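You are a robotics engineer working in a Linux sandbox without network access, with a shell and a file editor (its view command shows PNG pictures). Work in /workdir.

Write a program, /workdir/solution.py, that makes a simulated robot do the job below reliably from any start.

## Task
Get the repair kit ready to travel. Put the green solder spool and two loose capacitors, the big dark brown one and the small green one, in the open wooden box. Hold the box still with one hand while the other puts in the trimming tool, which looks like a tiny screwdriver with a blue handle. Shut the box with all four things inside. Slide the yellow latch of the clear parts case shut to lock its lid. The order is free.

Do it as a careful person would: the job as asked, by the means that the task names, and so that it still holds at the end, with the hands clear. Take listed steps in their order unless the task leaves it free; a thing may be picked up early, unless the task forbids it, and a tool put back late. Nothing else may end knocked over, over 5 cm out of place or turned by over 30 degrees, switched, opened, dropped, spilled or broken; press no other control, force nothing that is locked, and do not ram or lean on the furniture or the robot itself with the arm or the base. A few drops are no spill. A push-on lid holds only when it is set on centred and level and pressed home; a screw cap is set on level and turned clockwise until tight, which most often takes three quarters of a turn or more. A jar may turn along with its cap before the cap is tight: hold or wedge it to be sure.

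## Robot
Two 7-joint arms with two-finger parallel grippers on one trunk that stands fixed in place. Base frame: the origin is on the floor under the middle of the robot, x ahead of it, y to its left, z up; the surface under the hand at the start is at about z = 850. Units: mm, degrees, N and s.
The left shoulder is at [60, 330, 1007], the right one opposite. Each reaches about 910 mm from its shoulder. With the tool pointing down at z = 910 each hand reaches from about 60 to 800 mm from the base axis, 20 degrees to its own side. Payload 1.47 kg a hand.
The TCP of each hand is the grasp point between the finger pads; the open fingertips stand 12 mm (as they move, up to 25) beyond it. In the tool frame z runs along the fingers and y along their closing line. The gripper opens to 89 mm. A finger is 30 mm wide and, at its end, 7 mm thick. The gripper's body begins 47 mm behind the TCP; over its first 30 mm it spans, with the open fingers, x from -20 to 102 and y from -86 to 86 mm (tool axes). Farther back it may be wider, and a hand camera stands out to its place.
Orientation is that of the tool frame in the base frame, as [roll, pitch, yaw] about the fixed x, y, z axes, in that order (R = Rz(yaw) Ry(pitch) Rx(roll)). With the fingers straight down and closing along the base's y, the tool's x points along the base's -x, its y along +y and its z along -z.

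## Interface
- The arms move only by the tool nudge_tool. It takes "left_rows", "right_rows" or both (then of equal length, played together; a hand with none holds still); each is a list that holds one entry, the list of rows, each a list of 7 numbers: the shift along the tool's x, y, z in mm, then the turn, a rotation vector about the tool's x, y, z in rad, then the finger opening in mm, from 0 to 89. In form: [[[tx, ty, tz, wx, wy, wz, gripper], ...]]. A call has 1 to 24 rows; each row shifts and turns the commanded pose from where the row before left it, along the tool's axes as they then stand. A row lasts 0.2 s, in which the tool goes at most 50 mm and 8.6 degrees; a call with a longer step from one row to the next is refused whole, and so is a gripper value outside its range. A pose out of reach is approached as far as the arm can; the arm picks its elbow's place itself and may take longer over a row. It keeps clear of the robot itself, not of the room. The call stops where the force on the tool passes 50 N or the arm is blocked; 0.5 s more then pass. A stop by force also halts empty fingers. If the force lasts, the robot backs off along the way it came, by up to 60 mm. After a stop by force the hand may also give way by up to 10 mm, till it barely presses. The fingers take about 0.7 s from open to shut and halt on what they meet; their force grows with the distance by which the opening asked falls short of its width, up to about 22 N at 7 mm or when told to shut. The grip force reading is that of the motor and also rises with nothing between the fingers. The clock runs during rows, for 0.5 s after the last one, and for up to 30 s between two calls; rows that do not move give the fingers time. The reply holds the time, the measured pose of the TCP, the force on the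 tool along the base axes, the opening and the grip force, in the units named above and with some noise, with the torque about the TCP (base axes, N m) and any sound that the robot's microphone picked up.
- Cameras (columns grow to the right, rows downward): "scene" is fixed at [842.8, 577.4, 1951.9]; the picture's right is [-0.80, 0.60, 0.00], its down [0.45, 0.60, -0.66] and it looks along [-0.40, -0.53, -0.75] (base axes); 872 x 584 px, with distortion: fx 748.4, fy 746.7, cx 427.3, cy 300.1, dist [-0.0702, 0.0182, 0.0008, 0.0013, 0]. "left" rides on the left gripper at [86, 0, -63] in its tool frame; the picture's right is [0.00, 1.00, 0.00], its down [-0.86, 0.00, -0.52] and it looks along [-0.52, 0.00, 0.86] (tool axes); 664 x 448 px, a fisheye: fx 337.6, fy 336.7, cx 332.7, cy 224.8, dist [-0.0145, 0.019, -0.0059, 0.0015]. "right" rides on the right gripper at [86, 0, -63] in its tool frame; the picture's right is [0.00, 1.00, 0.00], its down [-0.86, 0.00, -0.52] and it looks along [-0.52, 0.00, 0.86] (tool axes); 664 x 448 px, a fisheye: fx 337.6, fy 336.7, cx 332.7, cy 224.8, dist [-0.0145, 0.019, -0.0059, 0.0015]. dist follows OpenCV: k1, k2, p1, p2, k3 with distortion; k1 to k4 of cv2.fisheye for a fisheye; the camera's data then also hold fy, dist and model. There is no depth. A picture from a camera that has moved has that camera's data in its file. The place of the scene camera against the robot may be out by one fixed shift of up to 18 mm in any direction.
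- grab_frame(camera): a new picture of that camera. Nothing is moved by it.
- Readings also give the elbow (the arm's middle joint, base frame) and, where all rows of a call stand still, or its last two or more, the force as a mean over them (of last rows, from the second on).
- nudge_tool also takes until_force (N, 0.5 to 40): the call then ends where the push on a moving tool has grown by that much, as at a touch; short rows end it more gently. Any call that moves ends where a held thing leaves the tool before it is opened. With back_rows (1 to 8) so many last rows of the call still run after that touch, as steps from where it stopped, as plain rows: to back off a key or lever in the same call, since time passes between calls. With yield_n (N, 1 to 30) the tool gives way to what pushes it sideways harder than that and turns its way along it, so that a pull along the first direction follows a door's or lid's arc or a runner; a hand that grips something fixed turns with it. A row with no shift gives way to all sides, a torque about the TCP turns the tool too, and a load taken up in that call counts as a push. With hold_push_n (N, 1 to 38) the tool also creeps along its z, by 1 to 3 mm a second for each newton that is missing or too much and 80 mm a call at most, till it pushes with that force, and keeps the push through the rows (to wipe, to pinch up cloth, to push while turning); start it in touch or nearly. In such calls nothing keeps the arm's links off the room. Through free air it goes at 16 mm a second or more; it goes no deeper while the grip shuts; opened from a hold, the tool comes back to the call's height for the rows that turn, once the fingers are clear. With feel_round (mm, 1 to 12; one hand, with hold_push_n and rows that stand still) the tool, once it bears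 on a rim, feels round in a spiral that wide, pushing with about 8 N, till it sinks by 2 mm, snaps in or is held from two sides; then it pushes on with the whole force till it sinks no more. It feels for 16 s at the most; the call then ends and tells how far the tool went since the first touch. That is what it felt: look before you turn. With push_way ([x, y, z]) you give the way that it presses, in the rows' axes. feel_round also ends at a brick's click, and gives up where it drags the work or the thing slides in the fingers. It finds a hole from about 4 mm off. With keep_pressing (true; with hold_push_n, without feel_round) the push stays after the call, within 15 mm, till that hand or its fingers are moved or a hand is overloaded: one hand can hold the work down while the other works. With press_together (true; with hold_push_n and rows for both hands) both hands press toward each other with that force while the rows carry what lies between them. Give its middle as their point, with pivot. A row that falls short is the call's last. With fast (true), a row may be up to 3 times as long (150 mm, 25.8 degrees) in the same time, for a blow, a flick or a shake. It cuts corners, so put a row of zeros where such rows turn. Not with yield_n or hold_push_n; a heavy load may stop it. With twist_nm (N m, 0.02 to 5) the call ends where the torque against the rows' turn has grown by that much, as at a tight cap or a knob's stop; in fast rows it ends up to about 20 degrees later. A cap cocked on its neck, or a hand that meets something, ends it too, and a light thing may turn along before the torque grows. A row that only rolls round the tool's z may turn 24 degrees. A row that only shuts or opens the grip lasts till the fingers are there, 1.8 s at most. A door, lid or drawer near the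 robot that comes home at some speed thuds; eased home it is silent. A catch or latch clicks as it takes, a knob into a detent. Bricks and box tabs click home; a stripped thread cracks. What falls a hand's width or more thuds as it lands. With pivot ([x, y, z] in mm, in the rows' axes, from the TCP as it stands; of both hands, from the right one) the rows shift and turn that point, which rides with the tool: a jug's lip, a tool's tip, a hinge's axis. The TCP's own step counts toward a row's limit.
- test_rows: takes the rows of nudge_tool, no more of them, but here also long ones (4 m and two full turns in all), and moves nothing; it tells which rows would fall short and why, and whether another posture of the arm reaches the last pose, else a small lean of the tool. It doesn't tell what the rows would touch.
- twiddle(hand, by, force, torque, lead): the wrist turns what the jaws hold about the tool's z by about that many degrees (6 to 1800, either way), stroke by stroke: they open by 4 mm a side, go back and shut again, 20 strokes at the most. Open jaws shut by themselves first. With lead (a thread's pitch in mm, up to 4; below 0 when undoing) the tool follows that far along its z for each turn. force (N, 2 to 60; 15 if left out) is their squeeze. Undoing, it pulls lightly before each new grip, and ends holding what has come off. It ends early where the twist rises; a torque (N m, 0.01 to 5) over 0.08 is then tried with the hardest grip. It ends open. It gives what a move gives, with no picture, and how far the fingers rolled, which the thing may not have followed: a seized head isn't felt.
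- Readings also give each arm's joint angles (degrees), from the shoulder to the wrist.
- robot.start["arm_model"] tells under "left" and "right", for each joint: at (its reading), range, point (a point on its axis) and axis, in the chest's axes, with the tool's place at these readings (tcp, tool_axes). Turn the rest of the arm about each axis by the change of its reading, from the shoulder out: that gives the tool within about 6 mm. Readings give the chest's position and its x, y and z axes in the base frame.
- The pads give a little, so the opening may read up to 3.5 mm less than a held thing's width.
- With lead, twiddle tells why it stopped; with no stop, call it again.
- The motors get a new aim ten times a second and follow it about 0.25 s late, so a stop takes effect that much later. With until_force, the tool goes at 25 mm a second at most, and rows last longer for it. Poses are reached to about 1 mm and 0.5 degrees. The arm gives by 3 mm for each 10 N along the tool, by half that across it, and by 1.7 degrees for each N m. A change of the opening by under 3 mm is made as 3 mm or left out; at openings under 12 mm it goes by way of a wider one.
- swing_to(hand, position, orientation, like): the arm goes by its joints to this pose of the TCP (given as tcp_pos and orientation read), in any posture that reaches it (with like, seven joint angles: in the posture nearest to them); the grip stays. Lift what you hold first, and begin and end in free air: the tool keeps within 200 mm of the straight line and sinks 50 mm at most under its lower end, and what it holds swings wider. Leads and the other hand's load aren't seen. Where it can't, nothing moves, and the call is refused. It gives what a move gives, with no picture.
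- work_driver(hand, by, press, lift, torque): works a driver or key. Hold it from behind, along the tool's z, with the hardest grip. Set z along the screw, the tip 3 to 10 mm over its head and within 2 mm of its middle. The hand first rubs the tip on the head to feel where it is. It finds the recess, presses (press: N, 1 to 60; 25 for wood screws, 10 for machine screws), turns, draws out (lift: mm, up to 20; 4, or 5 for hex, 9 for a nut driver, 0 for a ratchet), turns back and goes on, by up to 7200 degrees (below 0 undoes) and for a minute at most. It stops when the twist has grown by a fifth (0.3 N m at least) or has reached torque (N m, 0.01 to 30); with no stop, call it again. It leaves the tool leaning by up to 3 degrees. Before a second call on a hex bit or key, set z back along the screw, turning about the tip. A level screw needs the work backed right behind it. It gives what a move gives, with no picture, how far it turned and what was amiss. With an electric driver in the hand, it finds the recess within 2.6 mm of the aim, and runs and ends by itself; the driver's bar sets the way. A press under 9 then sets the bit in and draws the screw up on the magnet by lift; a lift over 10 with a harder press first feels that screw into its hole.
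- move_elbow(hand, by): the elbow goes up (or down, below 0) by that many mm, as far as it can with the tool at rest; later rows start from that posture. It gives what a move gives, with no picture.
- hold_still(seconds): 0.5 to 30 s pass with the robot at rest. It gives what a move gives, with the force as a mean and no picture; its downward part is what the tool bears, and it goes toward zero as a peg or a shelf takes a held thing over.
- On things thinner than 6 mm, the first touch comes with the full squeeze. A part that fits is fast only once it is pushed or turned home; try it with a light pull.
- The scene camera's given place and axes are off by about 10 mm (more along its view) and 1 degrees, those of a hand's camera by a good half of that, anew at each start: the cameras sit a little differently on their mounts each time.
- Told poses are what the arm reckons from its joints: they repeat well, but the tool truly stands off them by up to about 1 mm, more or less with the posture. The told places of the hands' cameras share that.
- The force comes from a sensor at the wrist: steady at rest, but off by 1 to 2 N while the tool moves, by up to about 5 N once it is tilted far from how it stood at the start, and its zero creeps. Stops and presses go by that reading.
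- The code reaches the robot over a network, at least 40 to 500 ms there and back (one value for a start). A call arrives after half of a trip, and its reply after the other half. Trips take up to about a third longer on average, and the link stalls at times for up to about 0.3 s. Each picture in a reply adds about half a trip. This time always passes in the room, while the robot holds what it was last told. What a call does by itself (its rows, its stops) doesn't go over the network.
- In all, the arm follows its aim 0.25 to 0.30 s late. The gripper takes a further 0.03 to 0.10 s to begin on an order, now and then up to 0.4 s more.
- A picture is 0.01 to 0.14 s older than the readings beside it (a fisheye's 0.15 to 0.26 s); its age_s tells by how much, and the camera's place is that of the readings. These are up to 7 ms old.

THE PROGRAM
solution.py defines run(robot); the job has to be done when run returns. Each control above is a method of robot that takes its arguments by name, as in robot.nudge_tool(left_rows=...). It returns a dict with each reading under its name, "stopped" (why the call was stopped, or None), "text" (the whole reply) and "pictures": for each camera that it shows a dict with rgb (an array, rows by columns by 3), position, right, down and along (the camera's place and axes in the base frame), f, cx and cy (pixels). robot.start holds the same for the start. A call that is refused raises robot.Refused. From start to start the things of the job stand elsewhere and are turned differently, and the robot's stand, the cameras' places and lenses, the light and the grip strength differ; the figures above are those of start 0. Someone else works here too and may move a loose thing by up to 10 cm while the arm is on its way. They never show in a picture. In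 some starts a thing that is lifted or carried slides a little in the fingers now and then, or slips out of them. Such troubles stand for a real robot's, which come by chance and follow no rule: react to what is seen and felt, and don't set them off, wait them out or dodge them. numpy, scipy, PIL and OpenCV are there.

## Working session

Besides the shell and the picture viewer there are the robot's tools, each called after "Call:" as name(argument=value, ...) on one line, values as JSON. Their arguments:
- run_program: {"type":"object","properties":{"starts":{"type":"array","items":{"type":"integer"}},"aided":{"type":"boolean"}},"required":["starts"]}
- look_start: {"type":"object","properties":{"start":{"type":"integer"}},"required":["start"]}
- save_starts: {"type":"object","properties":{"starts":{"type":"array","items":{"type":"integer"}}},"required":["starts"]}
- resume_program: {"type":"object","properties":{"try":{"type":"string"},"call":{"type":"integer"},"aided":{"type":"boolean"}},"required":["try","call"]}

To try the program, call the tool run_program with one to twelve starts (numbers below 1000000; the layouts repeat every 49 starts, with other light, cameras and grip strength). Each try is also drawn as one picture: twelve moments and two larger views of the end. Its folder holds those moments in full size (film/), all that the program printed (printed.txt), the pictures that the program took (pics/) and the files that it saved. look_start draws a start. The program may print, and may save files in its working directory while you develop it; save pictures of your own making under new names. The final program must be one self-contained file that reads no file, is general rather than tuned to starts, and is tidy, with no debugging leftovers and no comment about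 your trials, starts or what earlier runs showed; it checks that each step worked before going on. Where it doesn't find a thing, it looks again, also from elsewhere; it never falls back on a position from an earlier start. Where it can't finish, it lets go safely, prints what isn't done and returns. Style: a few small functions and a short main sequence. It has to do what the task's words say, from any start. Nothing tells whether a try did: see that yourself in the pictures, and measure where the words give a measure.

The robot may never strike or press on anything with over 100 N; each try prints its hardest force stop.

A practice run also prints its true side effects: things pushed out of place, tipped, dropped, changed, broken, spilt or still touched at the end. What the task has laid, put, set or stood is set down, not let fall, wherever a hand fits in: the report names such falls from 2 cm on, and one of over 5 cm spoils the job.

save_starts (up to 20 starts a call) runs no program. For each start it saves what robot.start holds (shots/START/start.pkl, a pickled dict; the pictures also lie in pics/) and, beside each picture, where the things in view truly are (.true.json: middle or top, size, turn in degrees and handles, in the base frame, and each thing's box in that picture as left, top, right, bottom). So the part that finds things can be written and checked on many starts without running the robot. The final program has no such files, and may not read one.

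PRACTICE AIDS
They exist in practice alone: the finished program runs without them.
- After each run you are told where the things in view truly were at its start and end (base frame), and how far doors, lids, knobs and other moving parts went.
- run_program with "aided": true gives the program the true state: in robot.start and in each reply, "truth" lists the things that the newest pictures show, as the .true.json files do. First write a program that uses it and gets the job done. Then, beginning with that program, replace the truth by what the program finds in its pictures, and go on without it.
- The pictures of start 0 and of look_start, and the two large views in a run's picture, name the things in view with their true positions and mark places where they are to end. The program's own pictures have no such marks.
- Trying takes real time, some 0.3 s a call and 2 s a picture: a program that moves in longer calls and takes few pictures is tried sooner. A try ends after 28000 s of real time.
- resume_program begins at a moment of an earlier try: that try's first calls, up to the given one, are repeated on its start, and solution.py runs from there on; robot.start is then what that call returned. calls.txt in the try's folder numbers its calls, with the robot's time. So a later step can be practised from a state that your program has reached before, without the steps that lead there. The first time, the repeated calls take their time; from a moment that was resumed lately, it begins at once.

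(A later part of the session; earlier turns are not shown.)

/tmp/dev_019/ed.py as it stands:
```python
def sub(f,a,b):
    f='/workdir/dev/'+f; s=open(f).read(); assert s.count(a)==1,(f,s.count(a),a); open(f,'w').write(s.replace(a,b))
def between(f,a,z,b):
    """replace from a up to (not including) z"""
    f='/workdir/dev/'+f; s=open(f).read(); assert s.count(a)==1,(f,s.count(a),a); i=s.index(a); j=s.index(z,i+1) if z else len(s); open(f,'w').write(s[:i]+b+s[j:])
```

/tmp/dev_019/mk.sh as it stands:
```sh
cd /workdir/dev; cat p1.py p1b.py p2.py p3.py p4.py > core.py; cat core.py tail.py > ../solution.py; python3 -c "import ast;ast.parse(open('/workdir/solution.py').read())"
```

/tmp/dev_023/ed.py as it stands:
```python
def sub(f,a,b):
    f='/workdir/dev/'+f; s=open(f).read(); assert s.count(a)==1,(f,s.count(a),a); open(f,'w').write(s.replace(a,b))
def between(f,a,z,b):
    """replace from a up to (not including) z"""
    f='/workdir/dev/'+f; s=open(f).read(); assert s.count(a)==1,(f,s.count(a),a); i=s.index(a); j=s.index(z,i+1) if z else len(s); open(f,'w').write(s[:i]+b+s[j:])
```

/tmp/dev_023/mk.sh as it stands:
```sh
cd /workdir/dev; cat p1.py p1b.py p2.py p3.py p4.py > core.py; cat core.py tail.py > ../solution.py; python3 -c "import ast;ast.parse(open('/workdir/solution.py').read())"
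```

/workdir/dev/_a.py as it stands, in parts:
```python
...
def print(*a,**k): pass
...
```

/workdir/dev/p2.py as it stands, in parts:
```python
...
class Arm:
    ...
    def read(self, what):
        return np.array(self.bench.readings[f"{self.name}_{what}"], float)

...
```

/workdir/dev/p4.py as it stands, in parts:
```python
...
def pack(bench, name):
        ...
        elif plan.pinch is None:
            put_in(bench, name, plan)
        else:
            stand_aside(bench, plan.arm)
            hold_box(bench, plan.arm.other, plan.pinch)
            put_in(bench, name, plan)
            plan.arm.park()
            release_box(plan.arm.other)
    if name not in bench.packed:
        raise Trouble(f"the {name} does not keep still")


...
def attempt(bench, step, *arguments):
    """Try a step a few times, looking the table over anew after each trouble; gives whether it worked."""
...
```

```bash
cd /workdir; cat > dev/mkfinal.sh <<'EOF'
cd /workdir/dev; cat p1.py p1b.py p2.py p3.py p4.py | grep -v '#D$' > final.py
python3 - <<'PY'
import ast,re,collections
s=open('/workdir/dev/final.py').read(); t=ast.parse(s)
print('lines',s.count('\n'),'long',[i+1 for i,l in enumerate(s.split('\n')) if len(l)>120])
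names=collections.Counter(re.findall(r'[A-Za-z_]\w*',s))
defs=[n.name for n in ast.walk(t) if isinstance(n,(ast.FunctionDef,ast.ClassDef))]
defs+=[x.id for n in t.body if isinstance(n,ast.Assign) for tt in n.targets for x in ast.walk(tt) if isinstance(x,ast.Name)]
print('unused',[d for d in defs if names[d]<2])
for f in ast.walk(t):
    if isinstance(f,ast.FunctionDef):
        st={x.id for x in ast.walk(f) if isinstance(x,ast.Name) and isinstance(x.ctx,ast.Store)}|{a.arg for a in f.args.args}
        ld={x.id for x in ast.walk(f) if isinstance(x,ast.Name) and isinstance(x.ctx,ast.Load)}
        u=st-ld-{'_','self'}
        if u: print(f.name,u)
print([l for l in s.split('\n') if '#' in l and not l.startswith('# ---')])
print([l.strip() for l in s.split('\n') if 'print(' in l])
PY
cp final.py ../solution.py
EOF
sh dev/mkfinal.sh
```

```text
lines 1318 long []
unused ['run']
[]
['print(f"{step.__name__}: {trouble}")', 'print("Not done: " + "; ".join(undone) if undone else "The repair kit is ready to travel.")']
```

Call:
run_program(starts=[50,55,56,57,58,59])

```text
start 50: the program ran to its end; ended at 3064 s after 1700 calls; force stops 0; side effects: none; picture: runs/030_start50/film.png
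truly, at the start (base frame, mm): solder spool middle [385.0, 33.0, 861.0], turned -108.0 degrees; wooden box top [306.0, 64.0, 893.0], turned -48.0 degrees; 4700 microfarad radial capacitor middle [311.0, -85.0, 859.0], turned 22.0 degrees; wooden box middle [306.0, 64.0, 880.0], turned -48.0 degrees; 470 microfarad 50 volt radial capacitor middle [233.0, 26.0, 856.0], turned -49.0 degrees; trimming tool middle [462.0, -188.0, 854.0], turned -35.0 degrees; wooden box lid middle [307.0, 64.0, 853.0], turned to -0.0 degrees (shut 0.0, open 105.0); case latch middle [624.0, -199.0, 907.0], slid to 0.0 (shut 12.0, open 0.0); 1000 microfarad axial capacitor middle [475.0, 2.0, 857.0], turned -27.0 degrees; 1000 microfarad axial capacitor middle [500.0, -34.0, 857.0], turned -14.0 degrees; 1000 microfarad axial capacitor middle [498.0, -14.0, 858.0], turned -14.0 degrees; 1000 microfarad axial capacitor middle [523.0, -69.0, 857.0], turned -26.0 degrees; 1000 microfarad axial capacitor middle [526.0, -54.0, 860.0], turned 157.0 degrees; 1000 microfarad axial capacitor middle [489.0, 22.0, 857.0], turned -160.0 degrees; 1000 microfarad axial capacitor middle [524.0, -25.0, 857.0], turned -25.0 degrees; 1000 microfarad axial capacitor middle [478.0, 35.0, 862.0], turned 22.0 degrees
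truly, at the end (base frame, mm): solder spool middle [385.0, 33.0, 861.0], turned -108.0 degrees; wooden box top [306.0, 64.0, 893.0], turned -48.0 degrees; 4700 microfarad radial capacitor middle [311.0, -85.0, 859.0], turned 22.0 degrees; wooden box middle [306.0, 64.0, 880.0], turned -48.0 degrees; 470 microfarad 50 volt radial capacitor middle [233.0, 26.0, 856.0], turned -49.0 degrees; trimming tool middle [462.0, -188.0, 854.0], turned -35.0 degrees; wooden box lid middle [307.0, 64.0, 853.0], turned to -0.0 degrees (shut 0.0, open 105.0); case latch middle [638.0, -202.0, 907.0], slid to 12.5 (shut 12.0, open 0.0)
truly, parts that move: wooden box lid turns from 0 (shut) to 105 (open) degrees: -0 at the start, -0 to -0 on the way, -0 at the end; case latch slides from 12 (shut) to 0 (open) mm: 0 at the start, 0 to 12.5 on the way, 12.5 at the end; tester switch slides from 0 (shut) to 14 (open) mm: 0 at the start, 0 to 0 on the way, 0 at the end; tester start key slides from 0 (shut) to 2 (open) mm: -0 at the start, -0 to -0 on the way, -0 at the end; tester dial turns from 0 (shut) to 120 (open) degrees: 0 at the start, 0 to 0 on the way, 0 at the end; tester cover turns from 0 (shut) to 100 (open) degrees: -0 at the start, -0 to -0 on the way, -0 at the end; parts case lid turns from 0 (shut) to 180 (open) degrees: -0 at the start, -0 to -0 on the way, -0 at the end
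pack: no open box is in sight
pack: no open box is in sight
pack: no open box is in sight
pack: no open box is in sight
pack: no open box is in sight
pack: no open box is in sight
pack: no open box is in sight
pack: no open box is in sight
pack: no open box is in sight
pack: no open box is in sight
pack: no open box is in sight
pack: no open box is in sight
pack: no open box is in sight
pack: no open box is in sight
pack: no open box is in sight
pack: no open box is in sight
pack: no open box is in sight
pack: no open box is in sight
pack: no open box is in sight
pack: no open box is in sight
pack: no open box is in sight
pack: no open box is in sight
pack: no open box is in sight
pack: no open box is in sight
pack: no open box is in sight
pack: no open box is in sight
pack: no open box is in sight
pack: no open box is in sight
pack: no open box is in sight
pack: no open box is in sight
pack: no open box is in sight
pack: no open box is in sight
Not done: the tool is not in the box; the small capacitor is not in the box; the spool is not in the box; the big capacitor is not in the box; the box is not shut

start 55: the program ran to its end; ended at 412 s after 181 calls; force stops 0; side effects: none; picture: runs/030_start55/film.png
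truly, at the start (base frame, mm): solder spool middle [402.0, -17.0, 861.0], turned -106.0 degrees; wooden box top [355.0, 106.0, 860.0], turned 119.0 degrees; 4700 microfarad radial capacitor middle [332.0, -187.0, 859.0], turned -108.0 degrees; wooden box middle [355.0, 106.0, 873.0], turned 119.0 degrees; 470 microfarad 50 volt radial capacitor middle [362.0, -125.0, 856.0], turned 124.0 degrees; trimming tool middle [388.0, -256.0, 854.0], turned 174.0 degrees; wooden box lid middle [386.0, 50.0, 942.0], turned to 105.0 degrees (shut 0.0, open 105.0); case latch middle [624.0, -249.0, 907.0], slid to 0.0 (shut 12.0, open 0.0); empty label core middle [350.0, -360.0, 863.0], turned -90.0 degrees; 1000 microfarad axial capacitor middle [500.0, -84.0, 857.0], turned -14.0 degrees; 1000 microfarad axial capacitor middle [475.0, -48.0, 857.0], turned -27.0 degrees; 1000 microfarad axial capacitor middle [523.0, -119.0, 857.0], turned -26.0 degrees; 1000 microfarad axial capacitor middle [498.0, -64.0, 858.0], turned -14.0 degrees; film capacitor middle [536.0, -194.0, 854.0], turned -136.0 degrees; 1000 microfarad axial capacitor middle [526.0, -104.0, 860.0], turned 157.0 degrees; 1000 microfarad axial capacitor middle [542.0, -135.0, 860.0], turned 46.0 degrees
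truly, at the end (base frame, mm): solder spool middle [379.0, 102.0, 871.0], turned -19.0 degrees; wooden box top [357.0, 104.0, 860.0], turned 118.0 degrees; 4700 microfarad radial capacitor middle [334.0, 74.0, 872.0], turned -61.0 degrees; wooden box middle [357.0, 104.0, 873.0], turned 118.0 degrees; 470 microfarad 50 volt radial capacitor middle [382.0, 137.0, 866.0], turned -33.0 degrees; trimming tool middle [331.0, 104.0, 864.0], turned 32.0 degrees; wooden box lid middle [357.0, 105.0, 900.0], turned to -0.0 degrees (shut 0.0, open 105.0); case latch middle [638.0, -252.0, 907.0], slid to 12.5 (shut 12.0, open 0.0)
truly, parts that move: wooden box lid turns from 0 (shut) to 105 (open) degrees: 105 at the start, -0 to 105 on the way, -0 at the end; case latch slides from 12 (shut) to 0 (open) mm: 0 at the start, 0 to 12.5 on the way, 12.5 at the end; tester switch slides from 0 (shut) to 14 (open) mm: 0 at the start, 0 to 0 on the way, 0 at the end; parts case lid turns from 0 (shut) to 180 (open) degrees: -0 at the start, -0 to -0 on the way, -0 at the end
pack: the fingers missed the spool
The repair kit is ready to travel.

start 56: the program ran to its end; ended at 404 s after 175 calls; force stops 0; side effects: none; picture: runs/030_start56/film.png
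truly, at the start (base frame, mm): solder spool middle [406.0, -175.0, 861.0], turned 110.0 degrees; wooden box top [353.0, 33.0, 860.0], turned 58.0 degrees; 4700 microfarad radial capacitor middle [424.0, -110.0, 859.0], turned -77.0 degrees; wooden box middle [353.0, 33.0, 873.0], turned 58.0 degrees; 470 microfarad 50 volt radial capacitor middle [245.0, -382.0, 856.0], turned 13.0 degrees; trimming tool middle [344.0, -269.0, 854.0], turned -24.0 degrees; wooden box lid middle [319.0, -21.0, 942.0], turned to 105.0 degrees (shut 0.0, open 105.0); case latch middle [624.0, -299.0, 907.0], slid to 0.0 (shut 12.0, open 0.0); empty label core middle [350.0, -410.0, 863.0], turned -90.0 degrees; 1000 microfarad axial capacitor middle [478.0, -65.0, 862.0], turned 22.0 degrees; 1000 microfarad axial capacitor middle [475.0, -98.0, 857.0], turned -27.0 degrees; 1000 microfarad axial capacitor middle [489.0, -78.0, 857.0], turned -160.0 degrees; 1000 microfarad axial capacitor middle [510.0, -47.0, 858.0], turned 33.0 degrees; 1000 microfarad axial capacitor middle [521.0, -61.0, 857.0], turned 30.0 degrees; 1000 microfarad axial capacitor middle [511.0, -88.0, 857.0], turned 44.0 degrees; 1000 microfarad axial capacitor middle [498.0, -114.0, 858.0], turned -14.0 degrees
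truly, at the end (base frame, mm): solder spool middle [331.0, 31.0, 871.0], turned 143.0 degrees; wooden box top [353.0, 33.0, 860.0], turned 58.0 degrees; 4700 microfarad radial capacitor middle [375.0, -1.0, 872.0], turned -123.0 degrees; wooden box middle [353.0, 33.0, 873.0], turned 58.0 degrees; 470 microfarad 50 volt radial capacitor middle [336.0, 68.0, 866.0], turned 57.0 degrees; trimming tool middle [379.0, 30.0, 864.0], turned 145.0 degrees; wooden box lid middle [354.0, 33.0, 900.0], turned to -0.0 degrees (shut 0.0, open 105.0); case latch middle [640.0, -302.0, 907.0], slid to 12.5 (shut 12.0, open 0.0)
truly, parts that move: wooden box lid turns from 0 (shut) to 105 (open) degrees: 105 at the start, -0 to 105 on the way, -0 at the end; case latch slides from 12 (shut) to 0 (open) mm: 0 at the start, 0 to 12.5 on the way, 12.5 at the end; tester switch slides from 0 (shut) to 14 (open) mm: 0 at the start, 0 to 0 on the way, 0 at the end; tester start key slides from 0 (shut) to 2 (open) mm: -0 at the start, -0 to -0 on the way, -0 at the end; tester dial turns from 0 (shut) to 120 (open) degrees: 0 at the start, 0 to 0 on the way, 0 at the end; parts case lid turns from 0 (shut) to 180 (open) degrees: -0 at the start, -0 to -0 on the way, -0 at the end
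pack: no way to make room by moving the box
The repair kit is ready to travel.

start 57: the program ran to its end; ended at 341 s after 148 calls; force stops 0; side effects: none; picture: runs/030_start57/film.png
truly, at the start (base frame, mm): solder spool middle [356.0, 53.0, 861.0], turned 89.0 degrees; wooden box top [340.0, 178.0, 860.0], turned 67.0 degrees; 4700 microfarad radial capacitor middle [272.0, 32.0, 859.0], turned -7.0 degrees; wooden box middle [340.0, 178.0, 873.0], turned 67.0 degrees; 470 microfarad 50 volt radial capacitor middle [263.0, -385.0, 856.0], turned 14.0 degrees; trimming tool middle [428.0, -331.0, 854.0], turned -90.0 degrees; wooden box lid middle [315.0, 119.0, 942.0], turned to 105.0 degrees (shut 0.0, open 105.0); case latch middle [624.0, -299.0, 907.0], slid to 0.0 (shut 12.0, open 0.0); 1000 microfarad axial capacitor middle [475.0, -98.0, 857.0], turned -27.0 degrees; 1000 microfarad axial capacitor middle [500.0, -134.0, 857.0], turned -14.0 degrees; 1000 microfarad axial capacitor middle [498.0, -114.0, 858.0], turned -14.0 degrees; 1000 microfarad axial capacitor middle [523.0, -169.0, 857.0], turned -26.0 degrees; 1000 microfarad axial capacitor middle [526.0, -154.0, 860.0], turned 157.0 degrees; empty label core middle [350.0, -410.0, 863.0], turned -90.0 degrees; 1000 microfarad axial capacitor middle [489.0, -78.0, 857.0], turned -160.0 degrees; 1000 microfarad axial capacitor middle [478.0, -65.0, 862.0], turned 22.0 degrees
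truly, at the end (base frame, mm): solder spool middle [319.0, 170.0, 871.0], turned -141.0 degrees; wooden box top [341.0, 177.0, 860.0], turned 67.0 degrees; 4700 microfarad radial capacitor middle [370.0, 158.0, 869.0], turned 66.0 degrees; wooden box middle [341.0, 177.0, 873.0], turned 67.0 degrees; 470 microfarad 50 volt radial capacitor middle [314.0, 215.0, 866.0], turned 67.0 degrees; trimming tool middle [364.0, 183.0, 864.0], turned 156.0 degrees; wooden box lid middle [341.0, 177.0, 900.0], turned to -0.0 degrees (shut 0.0, open 105.0); case latch middle [640.0, -302.0, 907.0], slid to 12.5 (shut 12.0, open 0.0)
truly, parts that move: wooden box lid turns from 0 (shut) to 105 (open) degrees: 105 at the start, -0 to 105 on the way, -0 at the end; case latch slides from 12 (shut) to 0 (open) mm: 0 at the start, 0 to 12.5 on the way, 12.5 at the end; tester switch slides from 0 (shut) to 14 (open) mm: 0 at the start, 0 to 0 on the way, 0 at the end; tester start key slides from 0 (shut) to 2 (open) mm: -0 at the start, -0 to -0 on the way, -0 at the end; tester dial turns from 0 (shut) to 120 (open) degrees: 0 at the start, 0 to 0 on the way, 0 at the end; parts case lid turns from 0 (shut) to 180 (open) degrees: -0 at the start, -0 to -0 on the way, -0 at the end
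The repair kit is ready to travel.

start 58: the program ran to its end; ended at 279 s after 146 calls; force stops 0; side effects: none; picture: runs/030_start58/film.png
truly, at the start (base frame, mm): solder spool middle [453.0, -161.0, 861.0], turned 82.0 degrees; wooden box top [393.0, 18.0, 860.0], turned -168.0 degrees; 4700 microfarad radial capacitor middle [350.0, -166.0, 859.0], turned -1.0 degrees; wooden box middle [393.0, 18.0, 873.0], turned -168.0 degrees; 470 microfarad 50 volt radial capacitor middle [496.0, -301.0, 856.0], turned -76.0 degrees; trimming tool middle [378.0, -294.0, 854.0], turned 116.0 degrees; wooden box lid middle [456.0, 31.0, 942.0], turned to 105.0 degrees (shut 0.0, open 105.0); case latch middle [674.0, -299.0, 907.0], slid to 0.0 (shut 12.0, open 0.0); empty label core middle [400.0, -410.0, 863.0], turned -90.0 degrees; 1000 microfarad axial capacitor middle [528.0, -65.0, 862.0], turned 22.0 degrees; 1000 microfarad axial capacitor middle [560.0, -47.0, 858.0], turned 33.0 degrees; 1000 microfarad axial capacitor middle [539.0, -78.0, 857.0], turned -160.0 degrees; 1000 microfarad axial capacitor middle [525.0, -98.0, 857.0], turned -27.0 degrees; 1000 microfarad axial capacitor middle [571.0, -61.0, 857.0], turned 30.0 degrees; 1000 microfarad axial capacitor middle [592.0, -24.0, 860.0], turned 29.0 degrees; 1000 microfarad axial capacitor middle [561.0, -88.0, 857.0], turned 44.0 degrees
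truly, at the end (base frame, mm): solder spool middle [402.0, 39.0, 871.0], turned -108.0 degrees; wooden box top [392.0, 18.0, 860.0], turned -168.0 degrees; 4700 microfarad radial capacitor middle [408.0, -16.0, 869.0], turned -169.0 degrees; wooden box middle [392.0, 18.0, 873.0], turned -168.0 degrees; 470 microfarad 50 volt radial capacitor middle [367.0, 50.0, 866.0], turned -168.0 degrees; trimming tool middle [384.0, -6.0, 864.0], turned 103.0 degrees; wooden box lid middle [392.0, 18.0, 900.0], turned to -0.0 degrees (shut 0.0, open 105.0); case latch middle [689.0, -302.0, 907.0], slid to 12.4 (shut 12.0, open 0.0)
truly, parts that move: wooden box lid turns from 0 (shut) to 105 (open) degrees: 105 at the start, -0 to 105 on the way, -0 at the end; case latch slides from 12 (shut) to 0 (open) mm: 0 at the start, 0 to 12.5 on the way, 12.4 at the end; tester switch slides from 0 (shut) to 14 (open) mm: 0 at the start, 0 to 0 on the way, 0 at the end; tester start key slides from 0 (shut) to 2 (open) mm: -0 at the start, -0 to -0 on the way, -0 at the end; tester dial turns from 0 (shut) to 120 (open) degrees: 0 at the start, 0 to 0 on the way, 0 at the end; parts case lid turns from 0 (shut) to 180 (open) degrees: -0 at the start, -0 to -0 on the way, -0 at the end
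The repair kit is ready to travel.

start 59: the program ran to its end; ended at 351 s after 176 calls; force stops 0; side effects: none; picture: runs/030_start59/film.png
truly, at the start (base frame, mm): solder spool middle [340.0, -114.0, 861.0], turned -78.0 degrees; wooden box top [388.0, 210.0, 860.0], turned 27.0 degrees; 4700 microfarad radial capacitor middle [247.0, -97.0, 859.0], turned 67.0 degrees; wooden box middle [388.0, 210.0, 873.0], turned 27.0 degrees; 470 microfarad 50 volt radial capacitor middle [236.0, -219.0, 856.0], turned -54.0 degrees; trimming tool middle [404.0, -271.0, 854.0], turned 35.0 degrees; wooden box lid middle [331.0, 181.0, 942.0], turned to 105.0 degrees (shut 0.0, open 105.0); case latch middle [624.0, -249.0, 907.0], slid to 0.0 (shut 12.0, open 0.0); 680 microfarad radial capacitor middle [536.0, -338.0, 860.0], turned -134.0 degrees; 680 microfarad radial capacitor middle [541.0, -351.0, 859.0], turned -134.0 degrees; 680 microfarad radial capacitor middle [555.0, -360.0, 859.0], turned 128.0 degrees; 680 microfarad radial capacitor middle [528.0, -329.0, 856.0], turned -134.0 degrees; 680 microfarad radial capacitor middle [567.0, -329.0, 856.0], turned 80.0 degrees; 680 microfarad radial capacitor middle [541.0, -362.0, 860.0], turned 128.0 degrees; 680 microfarad radial capacitor middle [577.0, -339.0, 856.0], turned 80.0 degrees; 680 microfarad radial capacitor middle [517.0, -332.0, 856.0], turned -82.0 degrees
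truly, at the end (base frame, mm): solder spool middle [364.0, 220.0, 871.0], turned 4.0 degrees; wooden box top [385.0, 209.0, 860.0], turned 26.0 degrees; 4700 microfarad radial capacitor middle [384.0, 171.0, 869.0], turned -153.0 degrees; wooden box middle [385.0, 209.0, 873.0], turned 26.0 degrees; 470 microfarad 50 volt radial capacitor middle [386.0, 253.0, 866.0], turned 27.0 degrees; trimming tool middle [407.0, 198.0, 864.0], turned 114.0 degrees; wooden box lid middle [385.0, 209.0, 900.0], turned to -0.0 degrees (shut 0.0, open 105.0); case latch middle [640.0, -252.0, 907.0], slid to 12.5 (shut 12.0, open 0.0)
truly, parts that move: wooden box lid turns from 0 (shut) to 105 (open) degrees: 105 at the start, -0 to 105 on the way, -0 at the end; case latch slides from 12 (shut) to 0 (open) mm: 0 at the start, 0 to 12.5 on the way, 12.5 at the end; tester switch slides from 0 (shut) to 14 (open) mm: 0 at the start, 0 to 0 on the way, 0 at the end; tester start key slides from 0 (shut) to 2 (open) mm: -0 at the start, -0 to -0 on the way, -0 at the end; tester dial turns from 0 (shut) to 120 (open) degrees: 0 at the start, 0 to 0 on the way, 0 at the end; parts case lid turns from 0 (shut) to 180 (open) degrees: -0 at the start, -0 to -0 on the way, -0 at the end
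pack: a finger met something beside the spool
The repair kit is ready to travel.
```

```bash
cd /workdir/dev; python3 - <<'EOF'
from ed import sub
sub('p4.py','''        if name not in bench.packed:
            attempt(bench, pack, name)
    undone''','''        if name not in bench.packed and not attempt(bench, pack, name) and bench.box is None:
            break
    undone''')
EOF
sh mk.sh; cat ../runs/030_start56/printed.txt; cat ../runs/030_start56/calls.txt | head -5
```

```text
pack: no way to make room by moving the box
The repair kit is ready to travel.
1 3.9 s swing_to
2 8.0 s swing_to
3 12.1 s swing_to
4 13.6 s hold_still
5 14.0 s grab_frame
```

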